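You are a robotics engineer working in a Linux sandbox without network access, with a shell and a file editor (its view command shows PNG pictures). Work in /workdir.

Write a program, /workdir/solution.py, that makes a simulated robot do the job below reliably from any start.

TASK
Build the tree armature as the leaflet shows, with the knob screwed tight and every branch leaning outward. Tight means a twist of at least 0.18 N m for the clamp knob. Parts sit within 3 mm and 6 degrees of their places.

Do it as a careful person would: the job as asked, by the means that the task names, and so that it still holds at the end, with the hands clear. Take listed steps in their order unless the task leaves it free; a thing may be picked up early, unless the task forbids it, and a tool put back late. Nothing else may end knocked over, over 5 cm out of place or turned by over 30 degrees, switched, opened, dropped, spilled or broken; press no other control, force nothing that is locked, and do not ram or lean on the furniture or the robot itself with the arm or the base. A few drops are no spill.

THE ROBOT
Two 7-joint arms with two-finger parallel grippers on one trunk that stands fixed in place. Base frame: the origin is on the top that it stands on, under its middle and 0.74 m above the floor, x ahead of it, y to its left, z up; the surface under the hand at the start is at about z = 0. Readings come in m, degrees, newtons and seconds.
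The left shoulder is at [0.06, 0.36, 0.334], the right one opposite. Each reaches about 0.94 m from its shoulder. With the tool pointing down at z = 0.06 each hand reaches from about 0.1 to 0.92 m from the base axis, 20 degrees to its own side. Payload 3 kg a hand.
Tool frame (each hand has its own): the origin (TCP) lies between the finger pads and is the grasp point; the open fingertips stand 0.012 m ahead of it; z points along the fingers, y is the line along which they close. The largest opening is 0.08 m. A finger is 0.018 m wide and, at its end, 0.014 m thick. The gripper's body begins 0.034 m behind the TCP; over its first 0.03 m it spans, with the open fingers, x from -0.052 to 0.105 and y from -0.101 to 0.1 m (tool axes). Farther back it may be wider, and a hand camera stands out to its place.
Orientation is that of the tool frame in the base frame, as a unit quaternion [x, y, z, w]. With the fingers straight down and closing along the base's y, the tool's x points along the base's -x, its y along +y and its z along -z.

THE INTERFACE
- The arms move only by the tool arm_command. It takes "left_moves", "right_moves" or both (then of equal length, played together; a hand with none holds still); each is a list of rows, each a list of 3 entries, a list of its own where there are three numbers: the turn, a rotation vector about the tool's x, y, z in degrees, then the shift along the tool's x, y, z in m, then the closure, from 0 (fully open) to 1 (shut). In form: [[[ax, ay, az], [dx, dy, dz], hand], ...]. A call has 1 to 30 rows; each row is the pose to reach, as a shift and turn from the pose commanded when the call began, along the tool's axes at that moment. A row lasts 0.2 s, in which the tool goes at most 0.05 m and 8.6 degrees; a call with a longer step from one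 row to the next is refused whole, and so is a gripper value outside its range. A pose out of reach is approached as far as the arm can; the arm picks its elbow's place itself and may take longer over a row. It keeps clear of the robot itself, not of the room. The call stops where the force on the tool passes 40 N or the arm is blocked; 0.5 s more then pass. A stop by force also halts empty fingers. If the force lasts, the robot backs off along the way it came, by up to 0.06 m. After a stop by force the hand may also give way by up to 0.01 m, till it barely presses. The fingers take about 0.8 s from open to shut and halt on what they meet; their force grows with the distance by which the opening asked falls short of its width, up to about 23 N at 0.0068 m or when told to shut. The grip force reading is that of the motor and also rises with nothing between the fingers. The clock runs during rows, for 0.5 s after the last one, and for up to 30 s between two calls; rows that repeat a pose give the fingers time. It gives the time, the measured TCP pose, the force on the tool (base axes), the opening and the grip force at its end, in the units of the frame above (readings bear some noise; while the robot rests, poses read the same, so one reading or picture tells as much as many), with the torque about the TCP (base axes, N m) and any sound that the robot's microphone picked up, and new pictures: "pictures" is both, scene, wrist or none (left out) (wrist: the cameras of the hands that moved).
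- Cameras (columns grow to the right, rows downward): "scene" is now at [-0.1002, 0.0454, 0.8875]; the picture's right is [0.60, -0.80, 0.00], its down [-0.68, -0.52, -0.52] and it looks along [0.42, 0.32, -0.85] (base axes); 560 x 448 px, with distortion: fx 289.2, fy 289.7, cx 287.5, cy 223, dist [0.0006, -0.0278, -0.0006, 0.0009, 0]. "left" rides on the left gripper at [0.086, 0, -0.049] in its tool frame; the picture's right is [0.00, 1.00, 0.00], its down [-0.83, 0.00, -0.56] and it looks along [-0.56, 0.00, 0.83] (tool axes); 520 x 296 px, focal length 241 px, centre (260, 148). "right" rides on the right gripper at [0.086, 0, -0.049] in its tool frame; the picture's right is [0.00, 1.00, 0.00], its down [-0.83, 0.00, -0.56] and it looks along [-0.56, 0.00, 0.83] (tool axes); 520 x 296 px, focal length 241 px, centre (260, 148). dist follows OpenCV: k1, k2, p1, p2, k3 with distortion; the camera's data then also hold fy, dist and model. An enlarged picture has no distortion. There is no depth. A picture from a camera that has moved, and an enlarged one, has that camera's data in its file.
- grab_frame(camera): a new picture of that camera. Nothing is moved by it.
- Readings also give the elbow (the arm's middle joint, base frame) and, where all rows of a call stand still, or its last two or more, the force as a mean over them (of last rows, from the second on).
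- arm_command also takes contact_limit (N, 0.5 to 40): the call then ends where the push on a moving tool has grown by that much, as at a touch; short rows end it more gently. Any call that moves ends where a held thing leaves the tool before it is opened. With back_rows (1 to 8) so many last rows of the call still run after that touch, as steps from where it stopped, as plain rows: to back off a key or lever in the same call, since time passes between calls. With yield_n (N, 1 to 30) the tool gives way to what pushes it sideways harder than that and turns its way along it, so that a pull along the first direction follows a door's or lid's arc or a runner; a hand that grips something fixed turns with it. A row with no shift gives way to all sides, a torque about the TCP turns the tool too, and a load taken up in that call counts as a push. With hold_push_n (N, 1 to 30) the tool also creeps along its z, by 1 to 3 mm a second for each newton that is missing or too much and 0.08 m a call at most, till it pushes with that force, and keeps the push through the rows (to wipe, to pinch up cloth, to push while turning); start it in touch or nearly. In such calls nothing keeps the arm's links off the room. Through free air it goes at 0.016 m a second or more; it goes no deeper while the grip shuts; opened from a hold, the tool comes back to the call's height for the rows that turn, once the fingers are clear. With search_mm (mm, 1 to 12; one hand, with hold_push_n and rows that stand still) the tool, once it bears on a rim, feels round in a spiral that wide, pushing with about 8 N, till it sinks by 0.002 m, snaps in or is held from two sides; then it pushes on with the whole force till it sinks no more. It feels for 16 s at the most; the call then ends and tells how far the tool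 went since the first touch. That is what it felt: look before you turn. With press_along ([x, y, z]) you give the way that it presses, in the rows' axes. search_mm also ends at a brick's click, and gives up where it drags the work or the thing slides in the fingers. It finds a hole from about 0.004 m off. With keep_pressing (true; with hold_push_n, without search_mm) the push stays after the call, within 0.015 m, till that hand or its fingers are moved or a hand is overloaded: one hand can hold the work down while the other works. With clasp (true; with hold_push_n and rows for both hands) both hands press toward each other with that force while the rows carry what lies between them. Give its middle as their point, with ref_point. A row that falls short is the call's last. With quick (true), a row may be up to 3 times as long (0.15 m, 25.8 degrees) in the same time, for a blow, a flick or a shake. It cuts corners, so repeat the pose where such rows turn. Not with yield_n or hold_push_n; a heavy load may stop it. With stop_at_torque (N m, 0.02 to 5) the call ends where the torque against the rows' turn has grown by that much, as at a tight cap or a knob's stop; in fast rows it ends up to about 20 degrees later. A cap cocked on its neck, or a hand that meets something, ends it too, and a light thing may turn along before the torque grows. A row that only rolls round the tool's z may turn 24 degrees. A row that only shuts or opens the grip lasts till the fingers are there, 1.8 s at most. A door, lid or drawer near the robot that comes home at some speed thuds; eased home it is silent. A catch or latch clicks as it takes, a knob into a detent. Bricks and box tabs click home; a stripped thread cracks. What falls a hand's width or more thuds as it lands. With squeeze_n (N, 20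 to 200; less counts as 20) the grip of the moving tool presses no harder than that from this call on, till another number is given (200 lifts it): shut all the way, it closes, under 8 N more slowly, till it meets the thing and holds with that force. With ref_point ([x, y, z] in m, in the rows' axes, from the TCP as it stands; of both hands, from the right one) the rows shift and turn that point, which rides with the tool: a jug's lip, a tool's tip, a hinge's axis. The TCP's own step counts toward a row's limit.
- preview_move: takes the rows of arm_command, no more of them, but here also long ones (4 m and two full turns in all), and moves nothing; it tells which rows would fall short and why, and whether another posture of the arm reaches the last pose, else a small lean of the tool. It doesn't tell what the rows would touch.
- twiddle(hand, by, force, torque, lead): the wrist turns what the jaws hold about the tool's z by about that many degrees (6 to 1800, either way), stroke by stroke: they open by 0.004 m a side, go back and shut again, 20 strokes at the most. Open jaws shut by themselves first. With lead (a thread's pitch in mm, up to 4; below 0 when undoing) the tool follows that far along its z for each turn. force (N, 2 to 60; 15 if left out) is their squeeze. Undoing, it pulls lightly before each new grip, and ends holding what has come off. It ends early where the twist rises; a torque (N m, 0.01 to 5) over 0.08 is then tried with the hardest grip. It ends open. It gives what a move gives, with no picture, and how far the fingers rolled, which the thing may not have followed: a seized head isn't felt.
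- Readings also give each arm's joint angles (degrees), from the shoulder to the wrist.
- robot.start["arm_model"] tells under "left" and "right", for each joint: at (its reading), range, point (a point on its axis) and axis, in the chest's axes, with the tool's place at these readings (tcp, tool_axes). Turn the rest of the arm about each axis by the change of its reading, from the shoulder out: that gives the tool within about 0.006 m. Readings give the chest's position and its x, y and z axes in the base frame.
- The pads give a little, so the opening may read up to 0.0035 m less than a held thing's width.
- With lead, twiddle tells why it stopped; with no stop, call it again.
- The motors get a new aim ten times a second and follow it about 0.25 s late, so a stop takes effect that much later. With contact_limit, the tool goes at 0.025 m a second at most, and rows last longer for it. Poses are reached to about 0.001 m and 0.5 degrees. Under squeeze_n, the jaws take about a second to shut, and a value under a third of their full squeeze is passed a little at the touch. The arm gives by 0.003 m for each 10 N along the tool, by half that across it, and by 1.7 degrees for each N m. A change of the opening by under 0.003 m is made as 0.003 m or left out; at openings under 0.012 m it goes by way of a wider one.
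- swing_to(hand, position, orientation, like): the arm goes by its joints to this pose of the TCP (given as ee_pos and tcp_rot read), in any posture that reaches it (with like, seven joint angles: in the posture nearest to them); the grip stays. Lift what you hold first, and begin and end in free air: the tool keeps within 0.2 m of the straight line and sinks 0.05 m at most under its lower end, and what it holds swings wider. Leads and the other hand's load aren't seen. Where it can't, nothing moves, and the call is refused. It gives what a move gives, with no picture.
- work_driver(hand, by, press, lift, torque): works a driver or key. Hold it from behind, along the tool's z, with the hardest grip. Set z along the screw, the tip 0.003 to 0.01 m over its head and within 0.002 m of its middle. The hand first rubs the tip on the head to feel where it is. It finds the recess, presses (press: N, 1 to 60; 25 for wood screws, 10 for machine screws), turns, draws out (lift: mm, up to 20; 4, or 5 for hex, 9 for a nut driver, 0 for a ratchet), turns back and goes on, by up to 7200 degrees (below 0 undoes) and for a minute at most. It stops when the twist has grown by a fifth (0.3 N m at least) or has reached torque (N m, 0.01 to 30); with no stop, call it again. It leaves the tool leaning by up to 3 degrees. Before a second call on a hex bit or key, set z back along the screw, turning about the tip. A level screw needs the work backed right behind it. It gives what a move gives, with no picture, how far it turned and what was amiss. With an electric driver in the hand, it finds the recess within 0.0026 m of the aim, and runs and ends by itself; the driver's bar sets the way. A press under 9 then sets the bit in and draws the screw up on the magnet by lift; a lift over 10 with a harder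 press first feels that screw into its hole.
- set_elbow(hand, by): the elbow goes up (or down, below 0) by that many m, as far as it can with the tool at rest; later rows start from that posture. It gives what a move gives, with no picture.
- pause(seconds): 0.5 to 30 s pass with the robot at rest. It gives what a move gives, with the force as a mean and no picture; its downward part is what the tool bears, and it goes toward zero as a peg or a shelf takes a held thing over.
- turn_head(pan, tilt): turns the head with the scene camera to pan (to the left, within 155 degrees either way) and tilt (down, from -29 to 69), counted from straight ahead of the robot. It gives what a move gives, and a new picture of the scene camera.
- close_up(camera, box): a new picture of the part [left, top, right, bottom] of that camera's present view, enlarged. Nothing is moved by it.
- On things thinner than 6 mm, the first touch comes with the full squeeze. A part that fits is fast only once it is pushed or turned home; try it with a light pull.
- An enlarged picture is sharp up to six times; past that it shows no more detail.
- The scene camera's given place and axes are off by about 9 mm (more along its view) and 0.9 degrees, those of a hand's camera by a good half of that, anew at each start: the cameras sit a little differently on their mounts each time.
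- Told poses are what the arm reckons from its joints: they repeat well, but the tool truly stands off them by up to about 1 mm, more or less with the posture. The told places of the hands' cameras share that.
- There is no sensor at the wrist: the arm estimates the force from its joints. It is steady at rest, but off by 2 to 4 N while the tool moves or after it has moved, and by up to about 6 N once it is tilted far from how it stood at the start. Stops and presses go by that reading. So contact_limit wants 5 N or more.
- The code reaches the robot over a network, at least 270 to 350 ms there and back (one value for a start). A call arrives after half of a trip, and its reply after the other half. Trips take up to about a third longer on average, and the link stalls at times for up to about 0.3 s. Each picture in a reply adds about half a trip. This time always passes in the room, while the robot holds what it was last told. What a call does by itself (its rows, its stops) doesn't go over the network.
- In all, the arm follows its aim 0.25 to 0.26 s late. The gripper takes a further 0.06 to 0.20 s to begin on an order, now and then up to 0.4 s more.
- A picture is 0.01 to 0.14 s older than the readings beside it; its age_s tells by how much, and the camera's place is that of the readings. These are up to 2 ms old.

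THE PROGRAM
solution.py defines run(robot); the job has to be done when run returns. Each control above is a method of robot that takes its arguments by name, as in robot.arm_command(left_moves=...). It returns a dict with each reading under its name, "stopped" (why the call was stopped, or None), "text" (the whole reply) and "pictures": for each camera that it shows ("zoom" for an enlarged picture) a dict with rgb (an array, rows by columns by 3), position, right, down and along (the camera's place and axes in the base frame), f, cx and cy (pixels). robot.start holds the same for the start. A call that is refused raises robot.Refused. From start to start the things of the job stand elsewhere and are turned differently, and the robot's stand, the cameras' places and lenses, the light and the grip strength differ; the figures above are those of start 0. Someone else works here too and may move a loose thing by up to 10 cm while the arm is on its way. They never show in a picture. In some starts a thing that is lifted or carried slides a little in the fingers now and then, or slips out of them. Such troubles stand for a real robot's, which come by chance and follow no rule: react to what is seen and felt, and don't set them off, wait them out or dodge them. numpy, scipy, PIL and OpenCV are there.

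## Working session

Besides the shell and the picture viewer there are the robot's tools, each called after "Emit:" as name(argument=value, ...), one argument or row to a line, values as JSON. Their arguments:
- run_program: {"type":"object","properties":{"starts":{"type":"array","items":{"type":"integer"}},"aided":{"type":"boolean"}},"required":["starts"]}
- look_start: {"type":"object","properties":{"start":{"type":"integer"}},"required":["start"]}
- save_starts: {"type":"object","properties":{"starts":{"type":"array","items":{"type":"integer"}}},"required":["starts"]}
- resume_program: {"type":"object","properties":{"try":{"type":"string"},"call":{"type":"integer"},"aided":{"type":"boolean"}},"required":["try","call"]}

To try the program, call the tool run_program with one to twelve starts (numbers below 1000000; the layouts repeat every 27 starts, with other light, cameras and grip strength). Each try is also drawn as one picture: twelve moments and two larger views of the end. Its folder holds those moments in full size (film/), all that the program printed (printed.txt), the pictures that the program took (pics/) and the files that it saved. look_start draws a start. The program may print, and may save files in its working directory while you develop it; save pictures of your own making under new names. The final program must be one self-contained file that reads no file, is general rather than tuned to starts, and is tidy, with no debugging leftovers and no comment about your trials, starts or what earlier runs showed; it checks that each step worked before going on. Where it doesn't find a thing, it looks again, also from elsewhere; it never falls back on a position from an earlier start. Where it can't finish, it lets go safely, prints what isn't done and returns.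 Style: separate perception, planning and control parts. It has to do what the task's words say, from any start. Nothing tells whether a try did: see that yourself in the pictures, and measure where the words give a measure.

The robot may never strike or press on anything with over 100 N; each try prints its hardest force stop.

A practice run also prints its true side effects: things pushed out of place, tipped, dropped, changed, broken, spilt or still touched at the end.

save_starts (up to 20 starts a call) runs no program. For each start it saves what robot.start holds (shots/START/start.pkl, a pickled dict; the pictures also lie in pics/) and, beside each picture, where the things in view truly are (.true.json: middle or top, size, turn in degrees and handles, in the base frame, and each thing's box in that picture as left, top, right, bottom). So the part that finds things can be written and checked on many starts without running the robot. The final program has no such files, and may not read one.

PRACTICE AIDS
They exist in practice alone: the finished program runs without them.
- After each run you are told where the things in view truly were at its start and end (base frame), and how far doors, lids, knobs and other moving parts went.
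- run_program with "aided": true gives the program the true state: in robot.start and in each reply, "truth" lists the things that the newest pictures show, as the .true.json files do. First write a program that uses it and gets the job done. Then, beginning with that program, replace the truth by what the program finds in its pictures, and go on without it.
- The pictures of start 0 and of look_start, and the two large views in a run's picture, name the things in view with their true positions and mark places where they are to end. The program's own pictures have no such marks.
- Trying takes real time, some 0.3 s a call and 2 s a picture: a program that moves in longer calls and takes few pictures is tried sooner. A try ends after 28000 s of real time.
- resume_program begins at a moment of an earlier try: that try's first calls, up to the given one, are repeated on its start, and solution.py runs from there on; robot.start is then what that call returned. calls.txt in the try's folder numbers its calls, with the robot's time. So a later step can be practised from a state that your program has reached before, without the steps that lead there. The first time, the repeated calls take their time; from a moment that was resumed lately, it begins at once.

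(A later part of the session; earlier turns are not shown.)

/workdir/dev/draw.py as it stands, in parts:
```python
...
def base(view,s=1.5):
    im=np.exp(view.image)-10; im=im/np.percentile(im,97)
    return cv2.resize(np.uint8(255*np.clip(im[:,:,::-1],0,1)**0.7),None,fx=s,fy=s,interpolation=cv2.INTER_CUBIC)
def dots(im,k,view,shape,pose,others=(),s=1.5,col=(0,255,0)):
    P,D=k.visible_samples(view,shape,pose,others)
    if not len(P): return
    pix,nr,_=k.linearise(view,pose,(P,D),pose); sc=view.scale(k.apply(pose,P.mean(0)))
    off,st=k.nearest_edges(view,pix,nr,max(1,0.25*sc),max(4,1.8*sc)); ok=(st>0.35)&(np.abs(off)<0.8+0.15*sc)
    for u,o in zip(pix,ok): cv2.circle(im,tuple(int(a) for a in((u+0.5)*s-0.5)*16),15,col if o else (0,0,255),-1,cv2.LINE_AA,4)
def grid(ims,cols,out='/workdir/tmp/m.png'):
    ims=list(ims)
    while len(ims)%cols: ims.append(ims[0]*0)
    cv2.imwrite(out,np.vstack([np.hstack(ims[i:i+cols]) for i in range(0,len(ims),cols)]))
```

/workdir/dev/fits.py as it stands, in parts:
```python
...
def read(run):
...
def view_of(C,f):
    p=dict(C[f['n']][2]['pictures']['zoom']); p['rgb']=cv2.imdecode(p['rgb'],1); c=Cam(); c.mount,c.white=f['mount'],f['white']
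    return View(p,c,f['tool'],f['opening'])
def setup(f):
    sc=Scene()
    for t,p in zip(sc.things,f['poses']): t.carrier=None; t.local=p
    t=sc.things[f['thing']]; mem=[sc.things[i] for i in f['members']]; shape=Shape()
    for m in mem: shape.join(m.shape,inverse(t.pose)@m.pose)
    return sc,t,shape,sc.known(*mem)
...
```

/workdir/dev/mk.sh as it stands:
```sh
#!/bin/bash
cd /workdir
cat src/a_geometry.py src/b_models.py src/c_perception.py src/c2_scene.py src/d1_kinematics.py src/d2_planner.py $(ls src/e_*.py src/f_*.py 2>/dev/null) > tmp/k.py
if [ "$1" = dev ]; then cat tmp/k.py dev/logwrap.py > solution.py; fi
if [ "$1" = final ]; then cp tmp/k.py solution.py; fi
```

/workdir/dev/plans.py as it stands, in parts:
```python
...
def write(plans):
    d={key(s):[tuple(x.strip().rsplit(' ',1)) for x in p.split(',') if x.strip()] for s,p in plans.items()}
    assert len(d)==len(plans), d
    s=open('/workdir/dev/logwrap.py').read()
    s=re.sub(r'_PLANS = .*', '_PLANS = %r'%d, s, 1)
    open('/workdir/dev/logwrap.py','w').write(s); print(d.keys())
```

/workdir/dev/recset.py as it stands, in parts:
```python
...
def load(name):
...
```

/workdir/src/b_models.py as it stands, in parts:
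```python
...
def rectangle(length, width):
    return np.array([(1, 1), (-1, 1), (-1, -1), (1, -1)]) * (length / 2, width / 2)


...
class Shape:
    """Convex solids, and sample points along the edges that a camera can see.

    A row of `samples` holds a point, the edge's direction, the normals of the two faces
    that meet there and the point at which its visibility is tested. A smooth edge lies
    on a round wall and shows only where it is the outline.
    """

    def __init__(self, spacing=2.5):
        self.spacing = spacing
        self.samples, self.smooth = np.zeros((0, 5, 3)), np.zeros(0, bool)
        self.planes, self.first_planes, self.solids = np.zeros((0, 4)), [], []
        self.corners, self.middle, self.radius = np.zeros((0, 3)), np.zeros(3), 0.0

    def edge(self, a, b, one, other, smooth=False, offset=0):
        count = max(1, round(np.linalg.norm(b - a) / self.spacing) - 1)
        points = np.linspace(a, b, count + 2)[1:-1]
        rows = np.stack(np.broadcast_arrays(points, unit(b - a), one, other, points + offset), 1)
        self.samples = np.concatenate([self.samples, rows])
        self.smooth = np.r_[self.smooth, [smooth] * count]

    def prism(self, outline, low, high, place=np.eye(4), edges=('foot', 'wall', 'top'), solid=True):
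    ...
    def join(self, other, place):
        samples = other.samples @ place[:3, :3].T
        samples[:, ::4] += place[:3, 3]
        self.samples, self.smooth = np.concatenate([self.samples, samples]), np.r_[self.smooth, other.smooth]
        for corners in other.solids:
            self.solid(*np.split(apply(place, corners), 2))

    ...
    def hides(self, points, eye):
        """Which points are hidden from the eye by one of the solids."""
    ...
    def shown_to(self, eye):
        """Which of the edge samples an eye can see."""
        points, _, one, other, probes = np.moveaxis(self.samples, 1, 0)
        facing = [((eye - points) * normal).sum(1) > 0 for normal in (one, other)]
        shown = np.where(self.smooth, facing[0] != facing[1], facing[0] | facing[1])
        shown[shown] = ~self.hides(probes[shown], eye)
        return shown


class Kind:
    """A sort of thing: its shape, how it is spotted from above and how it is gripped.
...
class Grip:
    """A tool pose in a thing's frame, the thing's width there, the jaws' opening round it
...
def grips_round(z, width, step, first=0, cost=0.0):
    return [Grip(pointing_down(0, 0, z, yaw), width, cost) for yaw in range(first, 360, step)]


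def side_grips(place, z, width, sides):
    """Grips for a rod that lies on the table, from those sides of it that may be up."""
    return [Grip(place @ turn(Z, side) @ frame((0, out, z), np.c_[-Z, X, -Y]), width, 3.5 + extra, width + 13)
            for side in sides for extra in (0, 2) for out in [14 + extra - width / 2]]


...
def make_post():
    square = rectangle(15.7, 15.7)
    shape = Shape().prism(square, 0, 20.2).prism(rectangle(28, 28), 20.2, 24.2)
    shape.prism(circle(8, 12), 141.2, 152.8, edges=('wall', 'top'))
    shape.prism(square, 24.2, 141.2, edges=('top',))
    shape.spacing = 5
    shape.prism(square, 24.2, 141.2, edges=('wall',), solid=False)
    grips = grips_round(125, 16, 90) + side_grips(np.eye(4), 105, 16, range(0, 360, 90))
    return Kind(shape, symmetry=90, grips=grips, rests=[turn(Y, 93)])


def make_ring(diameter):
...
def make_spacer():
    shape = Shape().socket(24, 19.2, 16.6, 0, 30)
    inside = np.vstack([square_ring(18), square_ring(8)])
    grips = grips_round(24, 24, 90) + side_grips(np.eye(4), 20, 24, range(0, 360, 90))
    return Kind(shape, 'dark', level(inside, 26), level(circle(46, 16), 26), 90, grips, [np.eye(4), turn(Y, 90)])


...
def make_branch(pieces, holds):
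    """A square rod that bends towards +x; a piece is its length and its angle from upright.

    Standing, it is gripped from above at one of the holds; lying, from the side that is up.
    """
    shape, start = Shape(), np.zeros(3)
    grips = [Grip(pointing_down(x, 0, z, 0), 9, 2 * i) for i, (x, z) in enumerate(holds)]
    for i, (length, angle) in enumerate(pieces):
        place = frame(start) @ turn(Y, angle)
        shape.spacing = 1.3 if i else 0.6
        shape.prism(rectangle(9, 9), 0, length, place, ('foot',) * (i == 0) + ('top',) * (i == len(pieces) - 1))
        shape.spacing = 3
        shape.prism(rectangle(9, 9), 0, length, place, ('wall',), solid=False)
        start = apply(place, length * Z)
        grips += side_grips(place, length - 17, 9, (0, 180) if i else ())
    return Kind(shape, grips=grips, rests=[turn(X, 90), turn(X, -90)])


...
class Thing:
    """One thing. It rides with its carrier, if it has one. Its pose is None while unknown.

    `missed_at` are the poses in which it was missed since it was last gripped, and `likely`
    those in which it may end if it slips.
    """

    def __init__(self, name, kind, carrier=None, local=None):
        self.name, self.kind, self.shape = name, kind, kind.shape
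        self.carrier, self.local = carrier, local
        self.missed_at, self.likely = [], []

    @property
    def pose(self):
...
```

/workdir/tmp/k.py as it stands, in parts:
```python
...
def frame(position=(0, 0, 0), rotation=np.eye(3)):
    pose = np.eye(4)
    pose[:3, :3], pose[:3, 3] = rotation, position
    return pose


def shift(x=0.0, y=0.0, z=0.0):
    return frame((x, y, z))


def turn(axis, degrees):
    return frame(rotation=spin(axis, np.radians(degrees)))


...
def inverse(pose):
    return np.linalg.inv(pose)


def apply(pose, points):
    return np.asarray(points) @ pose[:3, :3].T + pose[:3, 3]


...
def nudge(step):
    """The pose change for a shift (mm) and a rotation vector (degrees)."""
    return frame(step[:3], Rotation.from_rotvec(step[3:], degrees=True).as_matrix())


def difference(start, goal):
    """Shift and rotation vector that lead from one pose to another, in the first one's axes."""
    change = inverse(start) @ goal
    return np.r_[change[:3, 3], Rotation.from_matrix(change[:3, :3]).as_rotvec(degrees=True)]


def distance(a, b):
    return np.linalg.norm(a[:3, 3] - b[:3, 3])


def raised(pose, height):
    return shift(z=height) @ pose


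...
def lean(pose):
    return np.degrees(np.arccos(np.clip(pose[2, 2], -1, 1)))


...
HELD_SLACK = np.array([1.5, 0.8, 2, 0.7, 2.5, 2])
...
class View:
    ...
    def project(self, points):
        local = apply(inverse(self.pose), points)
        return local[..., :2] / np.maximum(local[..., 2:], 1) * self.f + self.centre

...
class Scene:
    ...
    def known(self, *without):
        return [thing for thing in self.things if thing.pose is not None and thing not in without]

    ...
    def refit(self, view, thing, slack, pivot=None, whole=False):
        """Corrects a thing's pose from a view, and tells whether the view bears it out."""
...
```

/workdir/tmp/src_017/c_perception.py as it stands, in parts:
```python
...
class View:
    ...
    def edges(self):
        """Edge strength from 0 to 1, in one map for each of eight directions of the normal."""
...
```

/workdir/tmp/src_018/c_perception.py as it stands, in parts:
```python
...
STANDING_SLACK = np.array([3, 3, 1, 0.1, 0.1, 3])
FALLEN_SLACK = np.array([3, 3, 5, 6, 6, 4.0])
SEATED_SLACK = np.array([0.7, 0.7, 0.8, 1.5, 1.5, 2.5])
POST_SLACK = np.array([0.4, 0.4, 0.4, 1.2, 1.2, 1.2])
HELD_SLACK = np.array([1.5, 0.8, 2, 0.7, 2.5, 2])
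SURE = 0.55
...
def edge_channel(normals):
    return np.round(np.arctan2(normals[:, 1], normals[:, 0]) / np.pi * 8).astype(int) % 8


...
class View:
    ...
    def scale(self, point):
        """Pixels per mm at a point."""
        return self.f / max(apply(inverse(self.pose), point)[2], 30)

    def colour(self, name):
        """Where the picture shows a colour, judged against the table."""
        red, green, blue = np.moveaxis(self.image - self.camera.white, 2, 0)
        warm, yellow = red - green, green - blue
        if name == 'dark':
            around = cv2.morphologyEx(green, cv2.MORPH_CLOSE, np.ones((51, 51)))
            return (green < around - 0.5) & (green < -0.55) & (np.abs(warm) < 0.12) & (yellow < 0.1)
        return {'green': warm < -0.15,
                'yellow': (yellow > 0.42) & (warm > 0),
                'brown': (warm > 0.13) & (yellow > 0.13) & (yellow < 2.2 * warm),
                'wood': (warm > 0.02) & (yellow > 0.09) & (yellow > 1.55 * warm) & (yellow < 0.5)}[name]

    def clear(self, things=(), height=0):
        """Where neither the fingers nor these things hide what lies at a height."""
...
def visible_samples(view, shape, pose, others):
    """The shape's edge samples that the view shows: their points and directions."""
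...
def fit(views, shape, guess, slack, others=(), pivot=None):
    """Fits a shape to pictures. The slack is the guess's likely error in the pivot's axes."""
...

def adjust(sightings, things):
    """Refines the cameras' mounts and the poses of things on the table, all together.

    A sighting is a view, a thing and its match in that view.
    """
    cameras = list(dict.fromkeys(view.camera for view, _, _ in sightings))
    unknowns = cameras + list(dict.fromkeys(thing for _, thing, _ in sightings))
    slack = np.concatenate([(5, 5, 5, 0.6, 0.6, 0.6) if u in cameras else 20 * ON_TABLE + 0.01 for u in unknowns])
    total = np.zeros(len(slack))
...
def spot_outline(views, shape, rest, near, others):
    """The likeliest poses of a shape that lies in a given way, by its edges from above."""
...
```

View /workdir/tmp/m.png

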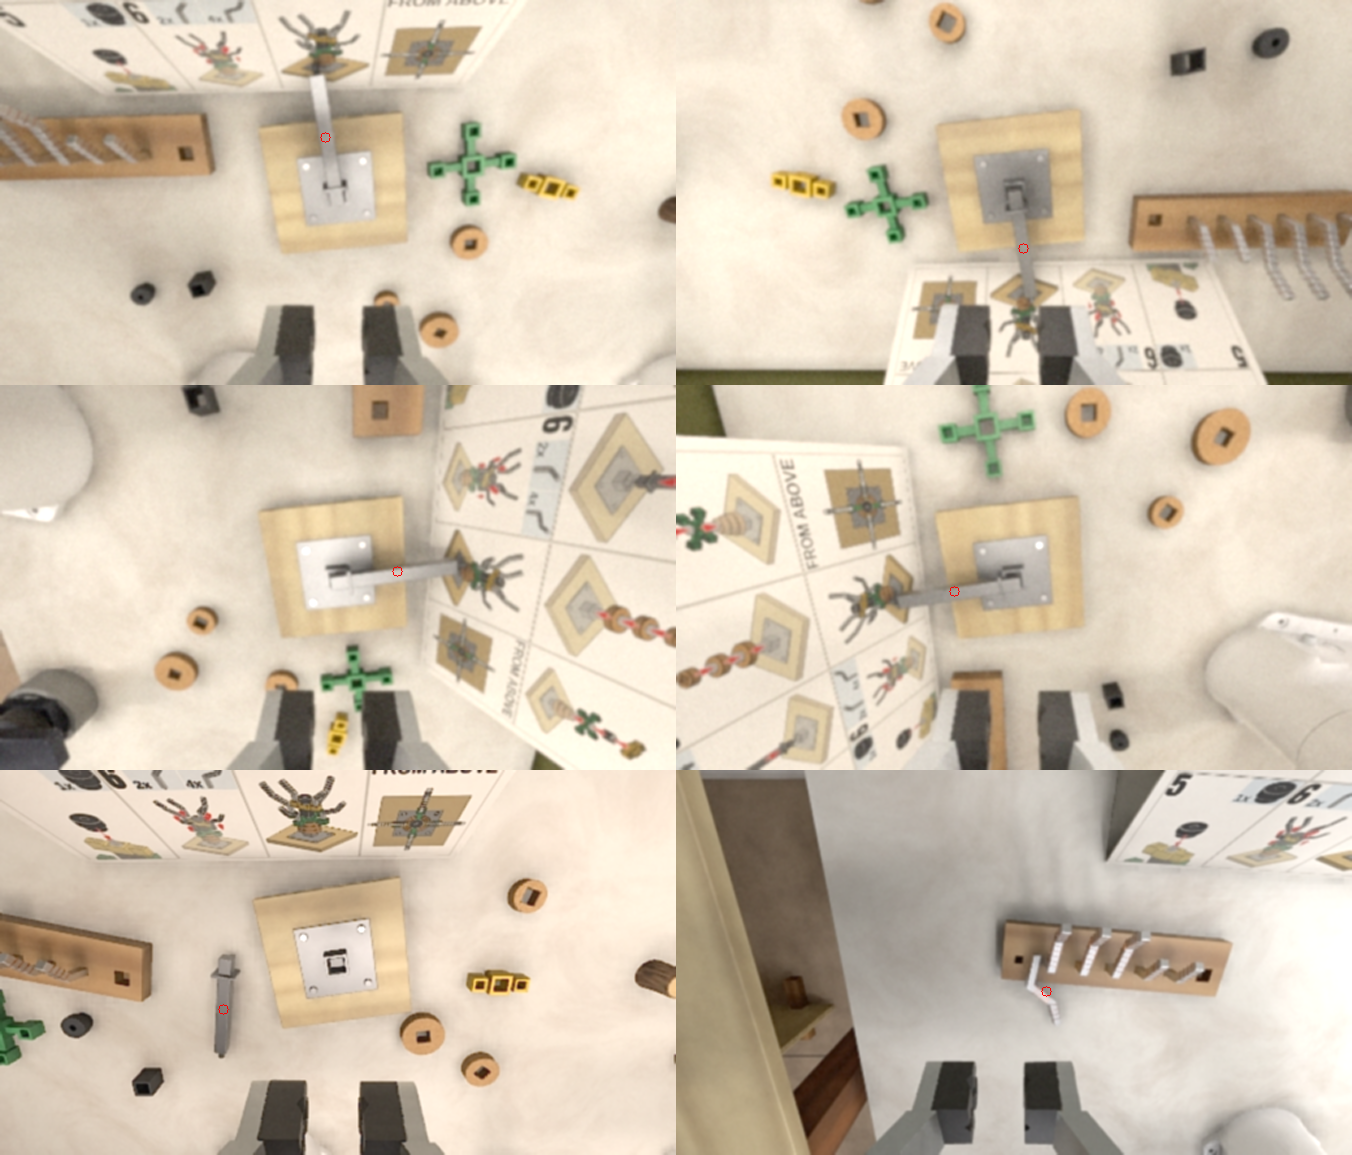

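```bash
cd /workdir; python - <<'E'
def sub(p,a,b):
    s=open(p).read(); assert s.count(a)==1,(p,a,s.count(a)); open(p,'w').write(s.replace(a,b))
b='src/b_models.py'
sub(b,'''def side_grips(place, z, width, sides):
    """Grips for a rod that lies on the table, from those sides of it that may be up."""
    return [Grip(place @ turn(Z, side) @ frame((0, out, z), np.c_[-Z, X, -Y]), width, 3.5 + extra, width + 13)
            for side in sides for extra in (0, 2) for out in [14 + extra - width / 2]]
''','''def side_grips(place, width, cost=0.0):
    """Grips for a square rod that has fallen over, from each of its sides."""
    return [Grip(place @ turn(Z, side) @ frame((0, 14 + extra - width / 2, 0), np.c_[-Z, X, -Y]),
                 width, 3.5 + cost + extra, width + 13) for side in range(0, 360, 90) for extra in (0, 2)]
''')
sub(b,'''    grips = grips_round(125, 16, 90) + side_grips(np.eye(4), 105, 16, range(0, 360, 90))
    return Kind(shape, symmetry=90, grips=grips, rests=[turn(Y, 93)])''','''    grips = grips_round(125, 16, 90)
    for z, cost in ((105, 0), (125, 1), (65, 2)):
        grips += side_grips(shift(z=z), 16, cost)
    return Kind(shape, 'grey', np.outer(range(5, 140, 10), Z), symmetry=90, grips=grips, rests=[turn(Y, 93)])''')
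sub(b,"side_grips(np.eye(4), 20, 24, range(0, 360, 90))","side_grips(shift(z=20), 24)")
sub(b,'''    shape, start = Shape(), np.zeros(3)
''','''    shape, start, inside = Shape(), np.zeros(3), []
''')
sub(b,'''        grips += side_grips(place, length - 17, 9, (0, 180) if i else ())
    return Kind(shape, grips=grips, rests=[turn(X, 90), turn(X, -90)])''','''        inside += [apply(place, share * length * Z) for share in (0.1, 0.3, 0.5, 0.7, 0.9)]
        grips += side_grips(place @ shift(z=length - 17), 9, 0 if i else 2)
    return Kind(shape, 'grey', inside, grips=grips, rests=[turn(X, 90), turn(X, -90)])''')
sub(b,'''    `missed_at` are the poses in which it was missed since it was last gripped, and `likely`
    those in which it may end if it slips.
''','''    `missed_at` are the poses in which it was missed since it was last gripped, `likely` those
    in which it may end if it slips, and `views` the pictures in which it was found again.
''')
sub(b,"self.missed_at, self.likely = [], []","self.missed_at, self.likely, self.views = [], [], []")
c='src/c_perception.py'
sub(c,"HELD_SLACK = np.array([1.5, 0.8, 2, 0.7, 2.5, 2])","HELD_SLACK = np.array([0.5, 0.8, 3, 0.7, 0.8, 2])\nSLID_SLACK = np.array([0.5, 0.5, 1, 0.7, 3, 1])")
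sub(c,"FALLEN_SLACK = np.array([3, 3, 5, 6, 6, 4.0])","FALLEN_SLACK = np.array([8, 8, 12, 16, 16, 10.0])")
sub(c,"""                'yellow': (yellow""","""                'grey': (np.abs(warm) < 0.1) & (np.abs(yellow) < 0.12),
                'yellow': (yellow""")
sub(c,"    return np.round(np.arctan2(normals[:, 1], normals[:, 0])","    return np.round(np.arctan2(normals[..., 1], normals[..., 0])")
sub(c,'''def adjust(sightings, things):''','''def edge_scores(view, maps, shape, poses):
    """For each of many poses of a shape, the mean of the edge maps along its edges that face the camera."""
    chosen = np.random.default_rng(0).permutation(len(shape.samples))[:120]
    points, directions, *normals, _ = np.moveaxis(shape.samples[chosen], 1, 0)
    local = inverse(view.pose) @ poses
    turns = local[:, :3, :3].transpose(0, 2, 1)
    points, directions = points @ turns + local[:, None, :3, 3], directions @ turns
    one, other = (np.einsum('psi,psi->ps', points, normal @ turns) < 0 for normal in normals)
    shown = np.where(shape.smooth[chosen], one != other, one | other)
    rays = points[..., :2] / np.maximum(points[..., 2:], 1)
    pixels = np.clip((rays * view.f + view.centre).round(), 0, view.size - 1).astype(int)
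    channels = (edge_channel(directions[..., :2] - rays * directions[..., 2:]) + 4) % 8
    return (maps[channels, pixels[..., 1], pixels[..., 0]] * shown).sum(1) / (shown.sum(1) + 1)


def explore(views, shape, guess, others):
    """Searches all round a rough guess for the pose, however it leans, that lies best on the views' edges."""
    random, middle = np.random.default_rng(0), apply(guess, shape.middle)
    masks = [view.clear(others, apply(guess, shape.corners)[:, 2].max() + 10) for view in views]
    steps = np.zeros((1, 6))
    for blur, reach in ((3, 1), (3, 0.6), (2, 0.45), (2, 0.3), (1.2, 0.2), (1.2, 0.14), (0.7, 0.1), (0.7, 0.06)):
        parents = steps[random.integers(len(steps), size=(3, 400))]
        steps = np.vstack([steps, parents[0] + 0.4 * (parents[1] - parents[2])
                           + reach * FALLEN_SLACK * random.normal(size=(400, 6))])
        poses = np.tile(np.eye(4), (len(steps), 1, 1))
        poses[:, :3, :3] = Rotation.from_rotvec(steps[:, 3:], degrees=True).as_matrix()
        poses[:, :3, 3] = middle + steps[:, :3]
        poses, scores = poses @ frame(-middle) @ guess, 0
        for view, mask in zip(views, masks):
            maps = np.array([cv2.blur(m, (int(1.2 * blur * view.scale(middle)) * 2 + 1,) * 2) for m in view.edges])
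            scores = scores + edge_scores(view, np.where(mask, maps, 0.15), shape, poses)
        steps = steps[np.argsort(-scores)[:25]]
    return poses[scores.argmax()]


def free_fit(views, shape, guess, others):
    """Fits a thing that may lie in any way, in the views that show most of it."""
    def merit(view):
        return len(visible_samples(view, shape, guess, others)[0]) * view.scale(apply(guess, shape.middle))

    views = sorted(views, key=merit)[-4:]
    return max((fit(views, shape, pose, FALLEN_SLACK / 6, others, frame(apply(pose, shape.middle)))
                for pose in (guess, explore(views, shape, guess, others))), key=lambda match: match.support)


def adjust(sightings, things):''')
E
dev/mk.sh; cd dev; cat > t_free.py <<'E'
from recset import *
rng=np.random.default_rng(1)
for n in sys.argv[1:]:
    sc,part,V,close,c,T=load(n); others=sc.known(); sh=part.shape; V=V[:int(os.environ.get('NV',2))]
    G=[]
    for rest,ground in itertools.product(part.kind.rests,(0,22,45)):
        G+=[p for _,p in spot_outline(V,sh,raised(rest,ground),part.missed_at[0][:3,3],others)]
    for g in G:
        t0=time.time(); m=free_fit(V,sh,g,others); z=apply(m.pose,sh.corners)[:,2]
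        print(n,apply(g,sh.middle)-c,'->',apply(m.pose,sh.middle)-c,'%.2f/%d'%(m.support,m.count),'z %.0f %.0f'%(z.min(),z.max()),T['foot_top_z'],'%.1fs'%(time.time()-t0))
E
python t_free.py 018_start0_344 018_start7_144 018_start5_131 018_start3_225
```

```text
018_start0_344 [ 68.   61.  -12.5] -> [ 53.   68.6 -35.5] 0.40/338 z -48 11 [0.0, 0.034] 0.2s
018_start0_344 [ -7.   28.  -12.5] -> [-8.3 32.6 -0.5] 0.56/319 z -1 34 [0.0, 0.034] 0.2s
018_start0_344 [-4.   4.   9.5] -> [ 1.1  2.  -4. ] 0.62/342 z -9 35 [0.0, 0.034] 0.2s
018_start0_344 [17.  34.   9.5] -> [ 15.2  27.7 -10.7] 0.43/286 z -20 32 [0.0, 0.034] 0.2s
018_start0_344 [ 5.  10.  32.5] -> [ 0.8 -1.6  1.5] 0.76/337 z -4 42 [0.0, 0.034] 0.2s
018_start0_344 [-10.    7.   32.5] -> [ 1.   3.  -4.7] 0.58/342 z -10 35 [0.0, 0.034] 0.2s
018_start0_344 [101.   43.  -12.5] -> [97.3 24.9 -3.7] 0.41/304 z -31 58 [0.0, 0.034] 0.2s
018_start0_344 [104.   10.  -12.5] -> [92.3  7.5 -5. ] 0.40/328 z 0 20 [0.0, 0.034] 0.2s
018_start0_344 [35.  13.   9.5] -> [37.7 11.3 15. ] 0.59/325 z 9 54 [0.0, 0.034] 0.2s
018_start0_344 [86.  22.   9.5] -> [ 93.9  26.7 -18.4] 0.57/276 z -49 46 [0.0, 0.034] 0.2s
018_start0_344 [38.  13.  32.5] -> [37.9 11.4 17.4] 0.57/324 z 13 55 [0.0, 0.034] 0.2s
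018_start0_344 [86.  31.  32.5] -> [88.9 29.2 -8.9] 0.58/278 z -39 55 [0.0, 0.034] 0.2s
018_start7_144 [-220.   -20.   -42.8] -> [-220.1  -19.4  -42.6] 0.20/275 z -0 29 [0.039, 0.07] 0.2s
018_start7_144 [-259.   -17.   -42.8] -> [-244.3  -14.4  -17.6] 0.18/162 z 19 60 [0.039, 0.07] 0.2s
018_start7_144 [ -94.  -161.   -20.8] -> [ -60.  -173.5  -25.7] 0.45/210 z -38 91 [0.039, 0.07] 0.2s
018_start7_144 [ -79.  -170.   -20.8] -> [ -78.6 -170.1  -20.7] 0.43/377 z 19 48 [0.039, 0.07] 0.2s
018_start7_144 [-4.  -2.   2.2] -> [-1.7 -0.7  0.1] 0.80/364 z 40 69 [0.039, 0.07] 0.2s
018_start7_144 [ -52.  -155.     2.2] -> [ -47.7 -161.3    0.6] 0.42/350 z 4 110 [0.039, 0.07] 0.2s
018_start5_131 [-2.   0.   0.2] -> [ 0.  -0.2  0.5] 0.93/363 z -1 30 [-0.007, 0.029] 0.2s
018_start5_131 [13.  -3.   0.2] -> [13.1 -2.  -0. ] 0.71/355 z -1 27 [-0.007, 0.029] 0.2s
018_start5_131 [  4.  -12.   22.2] -> [ 0.1 -0.2  0.5] 0.91/363 z -1 30 [-0.007, 0.029] 0.2s
018_start5_131 [ 19.  -12.   22.2] -> [ 7.2 -3.6 14.2] 0.67/311 z -27 72 [-0.007, 0.029] 0.2s
018_start5_131 [-11.  -21.   45.2] -> [ 0.2 -0.5  1.3] 0.92/361 z -0 31 [-0.007, 0.029] 0.2s
018_start5_131 [ 13.  -21.   45.2] -> [-0.6 -2.6  7.1] 0.83/363 z 3 31 [-0.007, 0.029] 0.2s
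018_start3_225 [1. 0. 0.] -> [-0.1  0.1  0.1] 0.71/278 z 0 30 [0.0, 0.03] 0.2s
018_start3_225 [16. 57.  0.] -> [ 11.4  60.1 -10.1] 0.58/78 z -15 24 [0.0, 0.03] 0.2s
018_start3_225 [10. 54. 22.] -> [ 11.5  60.1 -10.3] 0.58/73 z -15 24 [0.0, 0.03] 0.2s
018_start3_225 [ 109. -357.   22.] -> [ 117.9 -376.4    3. ] 0.70/140 z 0 36 [0.0, 0.03] 0.2s
018_start3_225 [-83.  84.  45.] -> [-85.8  99.1  -2.5] 0.52/229 z -6 31 [0.0, 0.03] 0.2s
018_start3_225 [19.  0. 45.] -> [-0.4  0.1 -0.3] 0.79/278 z -1 30 [0.0, 0.03] 0.2s
018_start3_225 [ 1.  0. -3.] -> [-0.2  2.6 -7.7] 0.72/226 z -10 24 [0.0, 0.03] 0.2s
018_start3_225 [-83.  99.  -3.] -> [-85.6 100.8  -5.1] 0.49/163 z -6 26 [0.0, 0.03] 0.2s
018_start3_225 [10. 48. 19.] -> [ 9.3 48.2 20.2] 0.71/174 z 22 49 [0.0, 0.03] 0.2s
018_start3_225 [ 1.  0. 19.] -> [ 2.2 -0.3 -6.6] 0.68/226 z -8 24 [0.0, 0.03] 0.2s
018_start3_225 [-83.  87.  42.] -> [-86.1 101.7  -5.4] 0.47/142 z -7 26 [0.0, 0.03] 0.2s
018_start3_225 [   7. -144.   42.] -> [  -2.8 -159.5   29.5] 0.58/208 z 23 66 [0.0, 0.03] 0.2s
```

```bash
cd /workdir/dev; cat > t_ref.py <<'E'
from recset import *
rng=np.random.default_rng(1); ims=[]; ref={}
for n in sys.argv[1:]:
    sc,part,V,close,c,T=load(n); others=sc.known(); sh=part.shape; V=V[:4]+([close] if close else [])
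    G=[]
    for rest,ground in itertools.product(part.kind.rests,(0,22,45)):
        G+=[p for _,p in spot_outline(V,sh,raised(rest,ground),part.missed_at[0][:3,3],others)]
    G=[g for g in G+part.likely+part.missed_at if np.linalg.norm(apply(g,sh.middle)-c)<40]
    if not G: continue
    best=max((free_fit(V,sh,g,others) for g in G),key=lambda m:m.support-np.linalg.norm(apply(m.pose,sh.middle)-c)/50)
    for i in range(10):
        mid=frame(apply(best.pose,sh.middle)); m=free_fit(V,sh,mid@nudge(rng.normal(size=6)*4)@inverse(mid)@best.pose,others)
        if m.support>best.support: best=m
    m=best; z=apply(m.pose,sh.corners)[:,2]; ref[n]=m.pose
    print(n,part.name,apply(m.pose,sh.middle)-c,'%.2f/%d'%(m.support,m.count),'z %.0f %.0f'%(z.min(),z.max()),T['foot_top_z'],m.pose[2,:3]*57)
    if part.kind.colour=='grey' and lean(m.pose)>30:
      for v in (V[0],V[1],V[-1]):
        im=draw.base(v,2.5); draw.dots(im,k,v,sh,m.pose,others,2.5); u=(v.project(c)*2.5).astype(int); ims.append(cv2.getRectSubPix(im,(440,340),(int(u[0]),int(u[1]))))
if ims: draw.grid(ims,3)
old=pickle.load(open('/workdir/tmp/ref.pkl','rb')) if os.path.exists('/workdir/tmp/ref.pkl') else {}
pickle.dump({**old,**ref},open('/workdir/tmp/ref.pkl','wb'))
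E
python t_ref.py 018_start0_344 018_start7_144 018_start5_131 018_start3_225 018_start1_204 018_start36_223 018_start36_288 018_start38_274 018_start38_366 018_start2_395 018_start4_441
```

```text
018_start0_344 long branch [-0.1 -0.5 -2.4] 0.78/463 z -2 31 [0.0, 0.034] [-17.3  54.2  -2.9]
018_start7_144 post [-0.3 -0.4 -0.8] 0.78/667 z 37 66 [0.039, 0.07] [-57.    1.3   1.8]
018_start5_131 post [ 0.  -0.2  0.5] 0.93/363 z -1 30 [-0.007, 0.029] [-56.8   0.7  -4.2]
018_start3_225 spacer [-0.6  0.1 -1.4] 0.77/278 z -2 29 [0.0, 0.03] [ 1.8 -0.5 57. ]
018_start1_204 spacer [-0.4 -0.2 -0.3] 1.00/195 z -1 24 [0.0, 0.024] [-57.   -0.1   2.4]
018_start36_223 four-way hub [ 0.3  0.3 -0.9] 0.73/1968 z 143 195 [0.143, 0.196] [  1.7 -17.4  54.3]
018_start36_288 spacer [-1.   0.3 -1.5] 0.96/156 z -3 23 [0.0, 0.024] [-56.9  -0.9   3.1]
018_start38_274 two-way hub [ 0.9 -0.5 -2. ] 0.75/795 z 150 185 [0.151, 0.186] [12.6 -0.1 55.6]
018_start38_366 long branch [-18.1  -1.9 -24.5] 0.79/273 z 63 179 [0.092, 0.201] [17.6  0.1 54.2]
018_start2_395 long branch [-20.6  -0.8 -13.5] 0.84/308 z 74 191 [0.092, 0.201] [19.2 -0.8 53.7]
018_start4_441 long branch [ 2.2  0.8 -1.8] 0.91/349 z 5 108 [0.005, 0.111] [-0.3  1.8 57. ]
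```

View /workdir/tmp/m.png

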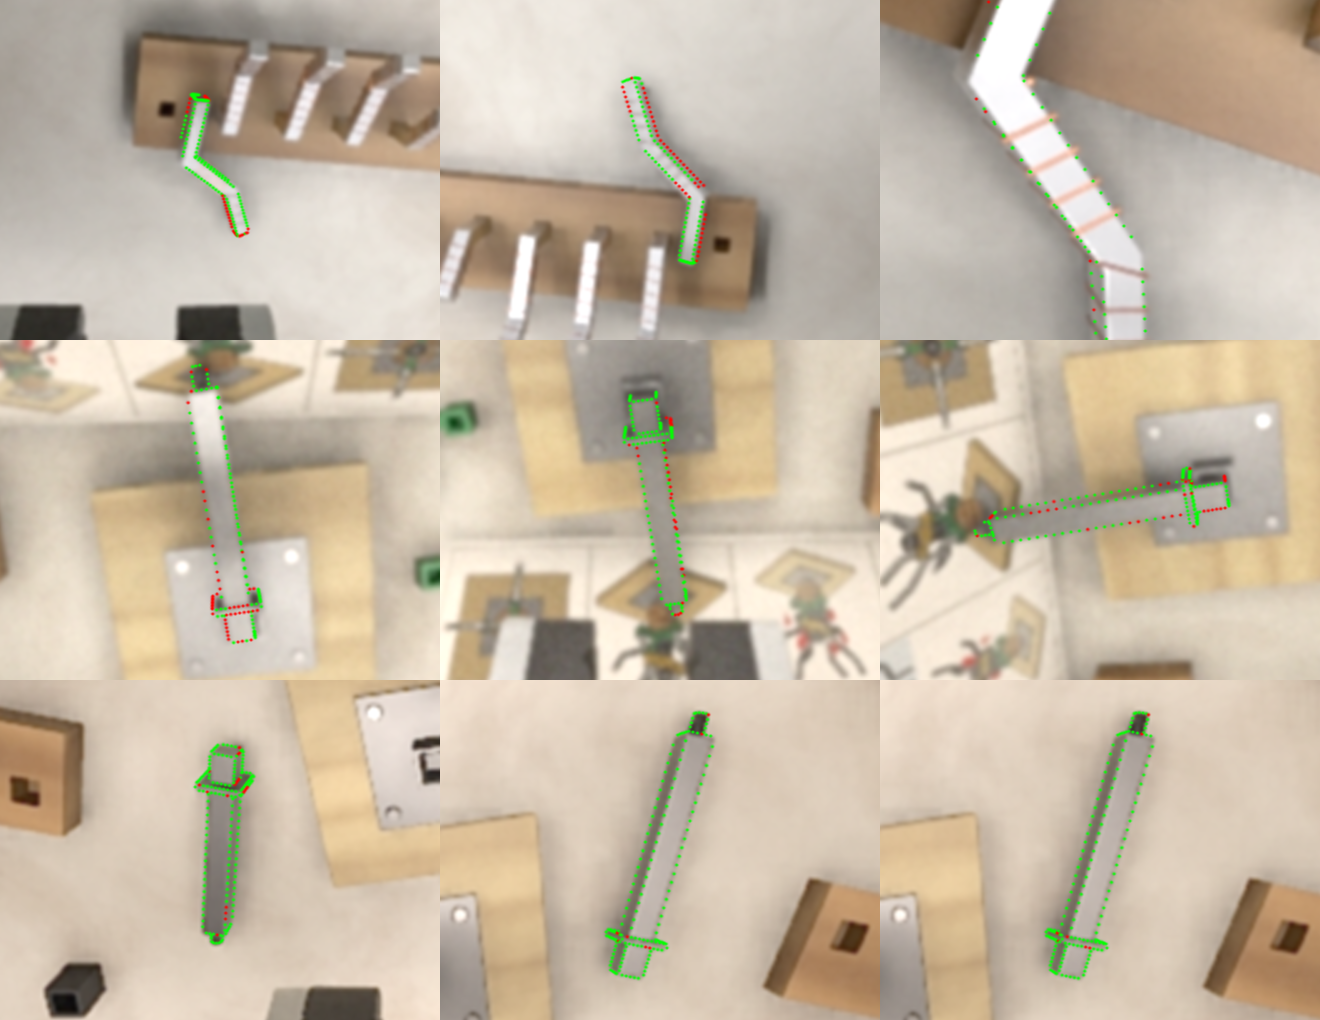

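```bash
cd /workdir; sed -i 's/        shape.spacing = 1.3 if i else 0.6$/        shape.spacing = 1.3/' src/b_models.py; dev/mk.sh; cd dev; cat > tmp1.py <<'E'
from fits import *
import pickle
keep=pickle.load(open('/workdir/tmp/branchviews.pkl','rb'))
cases=[]
for run,f,p,T in keep:
    if f['held'] and not (run[9:]=='38' or (run[9:]=='39' and f['n']>356) or (run[9:]=='8' and 398<=f['n']<450) or (run[9:]=='2' and f['n']==419)):
        C={f['n']:(0,0,{'pictures':{'zoom':p}})}; cases.append((view_of(C,f),f))
for slide in (0,3,6,9):
    E=[];S=[]
    for v,f in cases:
        sc,t,shape,others=setup(f); true=t.pose; t.carrier=type('H',(),{'pose':np.eye(4)})()
        t.pose=f['tool']@shift(z=-slide)@inverse(f['tool'])@true; p0=t.pose
        S.append(sc.refit(v,t,HELD_SLACK,f['tool']))
        if distance(p0,t.pose)>2.5: sc.refit(v,t,SLID_SLACK,f['tool'])
        E.append(difference(true,t.pose))
    E=np.array(E); print(slide,'ok',sum(S),len(S),'mean',E.mean(0)[[0,1,2,4]],'max',np.abs(E).max(0)[[0,1,2,4]],'n x>1.5',(np.abs(E[:,0])>1.5).sum(),'n z>2',(np.abs(E[:,2])>2).sum(),[(cases[i][1]['n'],round(E[i,2])) for i in np.flatnonzero(np.abs(E[:,2])>2.5)])
E
python tmp1.py
cat > t_conv.py <<'E'
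from recset import *
ref=pickle.load(open('/workdir/tmp/ref.pkl','rb'))
def err(sh,a,b,kind):
    return min(np.linalg.norm(apply(a@turn(Z,s),sh.corners)-apply(b,sh.corners),axis=1).max() for s in range(0,360,max(kind.symmetry,5)))
tot=0;t0=time.time()
for n in ['018_start0_344','018_start7_144','018_start5_131','018_start1_204','018_start36_223','018_start38_274','018_start4_441']:
    sc,part,V,close,c,T=load(n); others=sc.known(); sh=part.shape; V=V[:3]; rng=np.random.default_rng(0); E=[]
    for i in range(12):
        mid=frame(apply(ref[n],sh.middle)); g=mid@nudge(rng.normal(size=6)*[6,6,10,15,15,8])@inverse(mid)@ref[n]
        E.append(err(sh,k.free_fit(V,sh,g,others).pose,ref[n],part.kind))
    print(n,part.name,np.sort(E).round()); tot+=(np.array(E)<6).sum()
print(tot,'of 84','%.2fs each'%((time.time()-t0)/84))
E
python t_conv.py
```

```text
0 ok 22 22 mean [-0.1  0.2 -0.6  0.2] max [4.3 1.2 3.8 4.6] n x>1.5 4 n z>2 3 [(416, -4)]
3 ok 22 22 mean [ 0.6  0.2 -0.1 -0.1] max [11.9  1.2 12.7  6.3] n x>1.5 4 n z>2 4 [(315, 4), (340, 3), (389, -13), (356, 3)]
6 ok 22 22 mean [ 0.2 -0.   0.4  0.2] max [4.2 1.2 5.3 5.1] n x>1.5 3 n z>2 4 [(315, 4), (365, 3), (389, -5)]
9 ok 22 22 mean [0.1 0.2 0.8 0.3] max [3.6 1.2 9.7 2.3] n x>1.5 4 n z>2 3 [(471, -8), (437, 10), (550, 9)]
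018_start0_344 long branch [ 6.  7. 10. 11. 12. 15. 16. 17. 17. 17. 17. 38.]
018_start7_144 post [ 4.  7. 14. 16. 17. 20. 20. 21. 41. 56. 59. 62.]
018_start5_131 post [0. 0. 0. 0. 0. 0. 1. 1. 1. 1. 1. 1.]
018_start1_204 spacer [0. 0. 1. 1. 1. 1. 1. 2. 2. 3. 4. 6.]
018_start36_223 four-way hub [1. 1. 1. 1. 1. 1. 1. 1. 1. 1. 2. 2.]
018_start38_274 two-way hub [2. 2. 2. 3. 3. 3. 3. 3. 3. 3. 3. 3.]
018_start4_441 long branch [ 8.  8.  8.  9.  9. 12. 24. 41. 44. 45. 47. 54.]
48 of 84 0.26s each
```

```bash
cd /workdir; python - <<'E'
def sub(p,a,b):
    s=open(p).read(); assert s.count(a)==1,(p,a,s.count(a)); open(p,'w').write(s.replace(a,b))
b='src/b_models.py'
sub(b,'''on a round wall and shows only where it is the outline.
    """

    def __init__(self, spacing=2.5):
        self.spacing = spacing
        self.samples, self.smooth = np.zeros((0, 5, 3)), np.zeros(0, bool)
''','''on a round wall and shows only where it is the outline. Each counts up to a range.
    """

    def __init__(self, spacing=2.5):
        self.spacing, self.range = spacing, np.inf
        self.samples, self.smooth, self.ranges = np.zeros((0, 5, 3)), np.zeros(0, bool), np.zeros(0)
''')
sub(b,'''        self.smooth = np.r_[self.smooth, [smooth] * count]
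''','''        self.smooth, self.ranges = np.r_[self.smooth, [smooth] * count], np.r_[self.ranges, [self.range] * count]
''')
sub(b,'''        self.samples, self.smooth = np.concatenate([self.samples, samples]), np.r_[self.smooth, other.smooth]
''','''        self.samples = np.concatenate([self.samples, samples])
        self.smooth, self.ranges = np.r_[self.smooth, other.smooth], np.r_[self.ranges, other.ranges]
''')
sub(b,'''        shown[shown] = ~self.hides(probes[shown], eye)
''','''        shown &= np.linalg.norm(eye - points, axis=1) < self.ranges
        shown[shown] = ~self.hides(probes[shown], eye)
''')
sub(b,'''    return Kind(shape, 'grey', inside, grips''','''    shape.spacing, shape.range = 1, 170
    shape.prism(rectangle(9, 9), 0, 1, edges=('foot',), solid=False)
    return Kind(shape, 'grey', inside, grips''')
c='src/c_perception.py'
sub(c,"SLID_SLACK = np.array([0.5, 0.5, 1, 0.7, 3, 1])\n","")
sub(c,"permutation(len(shape.samples))[:120]","permutation(np.flatnonzero(np.isinf(shape.ranges)))[:120]")
E
dev/mk.sh; cd dev; sed -i '/SLID/d' tmp1.py; python tmp1.py
cat > tmp2.py <<'E'
from recset import *
ref=pickle.load(open('/workdir/tmp/ref.pkl','rb'))
for n in ['018_start0_344','018_start7_144']:
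    sc,part,V,close,c,T=load(n); others=sc.known(); sh=part.shape; V=V[:3]; rng=np.random.default_rng(0); P=[ref[n]]
    for i in range(8):
        mid=frame(apply(ref[n],sh.middle)); g=mid@nudge(rng.normal(size=6)*[6,6,10,15,15,8])@inverse(mid)@ref[n]
        P.append(explore(V,sh,g,others))
    P=np.array(P); S=[]
    for b in (1,3,5):
        S.append(sum(edge_scores(v,np.array([cv2.blur(m,(b,b)) for m in v.edges]),sh,P) for v in V)/len(V))
    for p,s in zip(P,np.array(S).T):
        m=fit(V,sh,p,FALLEN_SLACK/6,others,frame(apply(p,sh.middle)))
        print(n,(100*s).round(),difference(ref[n]@frame(sh.middle),p@frame(sh.middle)),'%.2f'%m.support,difference(ref[n]@frame(sh.middle),m.pose@frame(sh.middle)))
E
python tmp2.py
```

```text
0 ok 22 22 mean [ 0.1  0.2 -0.6  0.1] max [2.6 1.2 9.6 0.6] n x>1.5 1 n z>2 1 [(389, -10)]
3 ok 22 22 mean [ 0.2  0.1  0.2 -0.1] max [0.7 1.2 1.8 0.5] n x>1.5 0 n z>2 0 []
6 ok 22 22 mean [ 0.6  0.1  0.3 -0.3] max [2.8 0.7 7.2 1.1] n x>1.5 2 n z>2 2 [(365, 3), (389, -7)]
9 ok 22 22 mean [ 0.5  0.2  1.  -0.3] max [0.9 1.3 4.1 1.1] n x>1.5 0 n z>2 1 [(550, 4)]
018_start0_344 [52. 51. 48.] [-0.  0. -0.  0. -0. -0.] 0.71 [-0.6  1.2 -0.8  0.7  0.1 -0.3]
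018_start0_344 [57. 55. 53.] [ -3.3  -2.1  -0.4  -5.3  -1.9 -18. ] 0.64 [ -3.2  -2.4  -0.8  -3.5  -0.2 -15.7]
018_start0_344 [56. 54. 52.] [ -3.9  -3.1   1.5 -15.4  -0.2 -37.7] 0.59 [ -4.2  -2.5   1.7 -14.7  -0.2 -38.4]
018_start0_344 [57. 55. 52.] [ -3.3  -2.8   1.2 -16.2  -0.3 -37.6] 0.57 [ -4.1  -2.4   1.6 -15.    0.  -38.7]
018_start0_344 [57. 55. 52.] [ -3.8  -1.9  -0.9  -5.2  -1.3 -17.1] 0.64 [ -3.4  -1.4  -1.3  -3.3   0.3 -14.9]
018_start0_344 [57. 55. 52.] [ -3.7  -2.5   1.1 -15.8   0.2 -38.1] 0.57 [ -4.3  -2.2   1.5 -15.2   0.1 -39. ]
018_start0_344 [57. 55. 52.] [ -2.1  -3.5   0.1  -6.   -2.2 -17.6] 0.61 [ -2.8  -2.6  -0.7  -3.7  -0.  -15.7]
018_start0_344 [58. 55. 52.] [ -3.2  -2.6   0.5 -14.5  -0.3 -35.2] 0.49 [ -3.4  -2.2   1.  -13.8   1.  -36.7]
018_start0_344 [58. 55. 52.] [ -2.7  -1.7   0.8 -15.1  -1.5 -35.6] 0.52 [ -3.4  -2.2   1.5 -13.7  -0.5 -36.8]
018_start7_144 [40. 38. 35.] [ 0.  0.  0. -0.  0.  0.] 0.75 [-0.7 -0.  -0.8  0.2  0.5 -0.2]
018_start7_144 [40. 38. 36.] [ 19.8  -1.4 -17.5   0.  -27.6  -1.9] 0.51 [ 19.2  -1.8 -17.9  -1.2 -27.6  -1.6]
018_start7_144 [41. 39. 37.] [ 16.   -0.1 -18.2   0.  -28.6  -4.2] 0.47 [ 15.8  -0.1 -18.7   0.5 -29.1  -1.5]
018_start7_144 [40. 39. 37.] [ 18.2  -0.9 -18.6  -0.8 -31.3  -3.2] 0.48 [ 18.4  -1.7 -19.3  -1.3 -31.9  -2.4]
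018_start7_144 [39. 38. 37.] [ 17.4  -2.4 -20.2  -0.1 -31.8  -4.5] 0.47 [ 17.   -2.5 -20.7  -1.  -31.7  -4.7]
018_start7_144 [40. 39. 37.] [ 16.7  -1.1 -19.1   0.2 -29.5  -4.3] 0.44 [ 16.5  -1.7 -19.5  -0.6 -29.7  -3.4]
018_start7_144 [40. 39. 37.] [ 19.7  -1.4 -17.8   0.9 -28.6  -4. ] 0.42 [ 19.   -1.6 -18.   -0.4 -28.8  -3.5]
018_start7_144 [39. 38. 37.] [ 22.   -1.4 -18.8   1.7 -30.6  -4.6] 0.42 [ 22.   -0.7 -19.2   0.9 -31.9  -3.8]
018_start7_144 [38. 37. 34.] [ 9.3 -3.5 -2.3  3.5 11.4 -1.8] 0.72 [ 8.2 -3.3 -2.1  3.1  8.1 -1.5]
```

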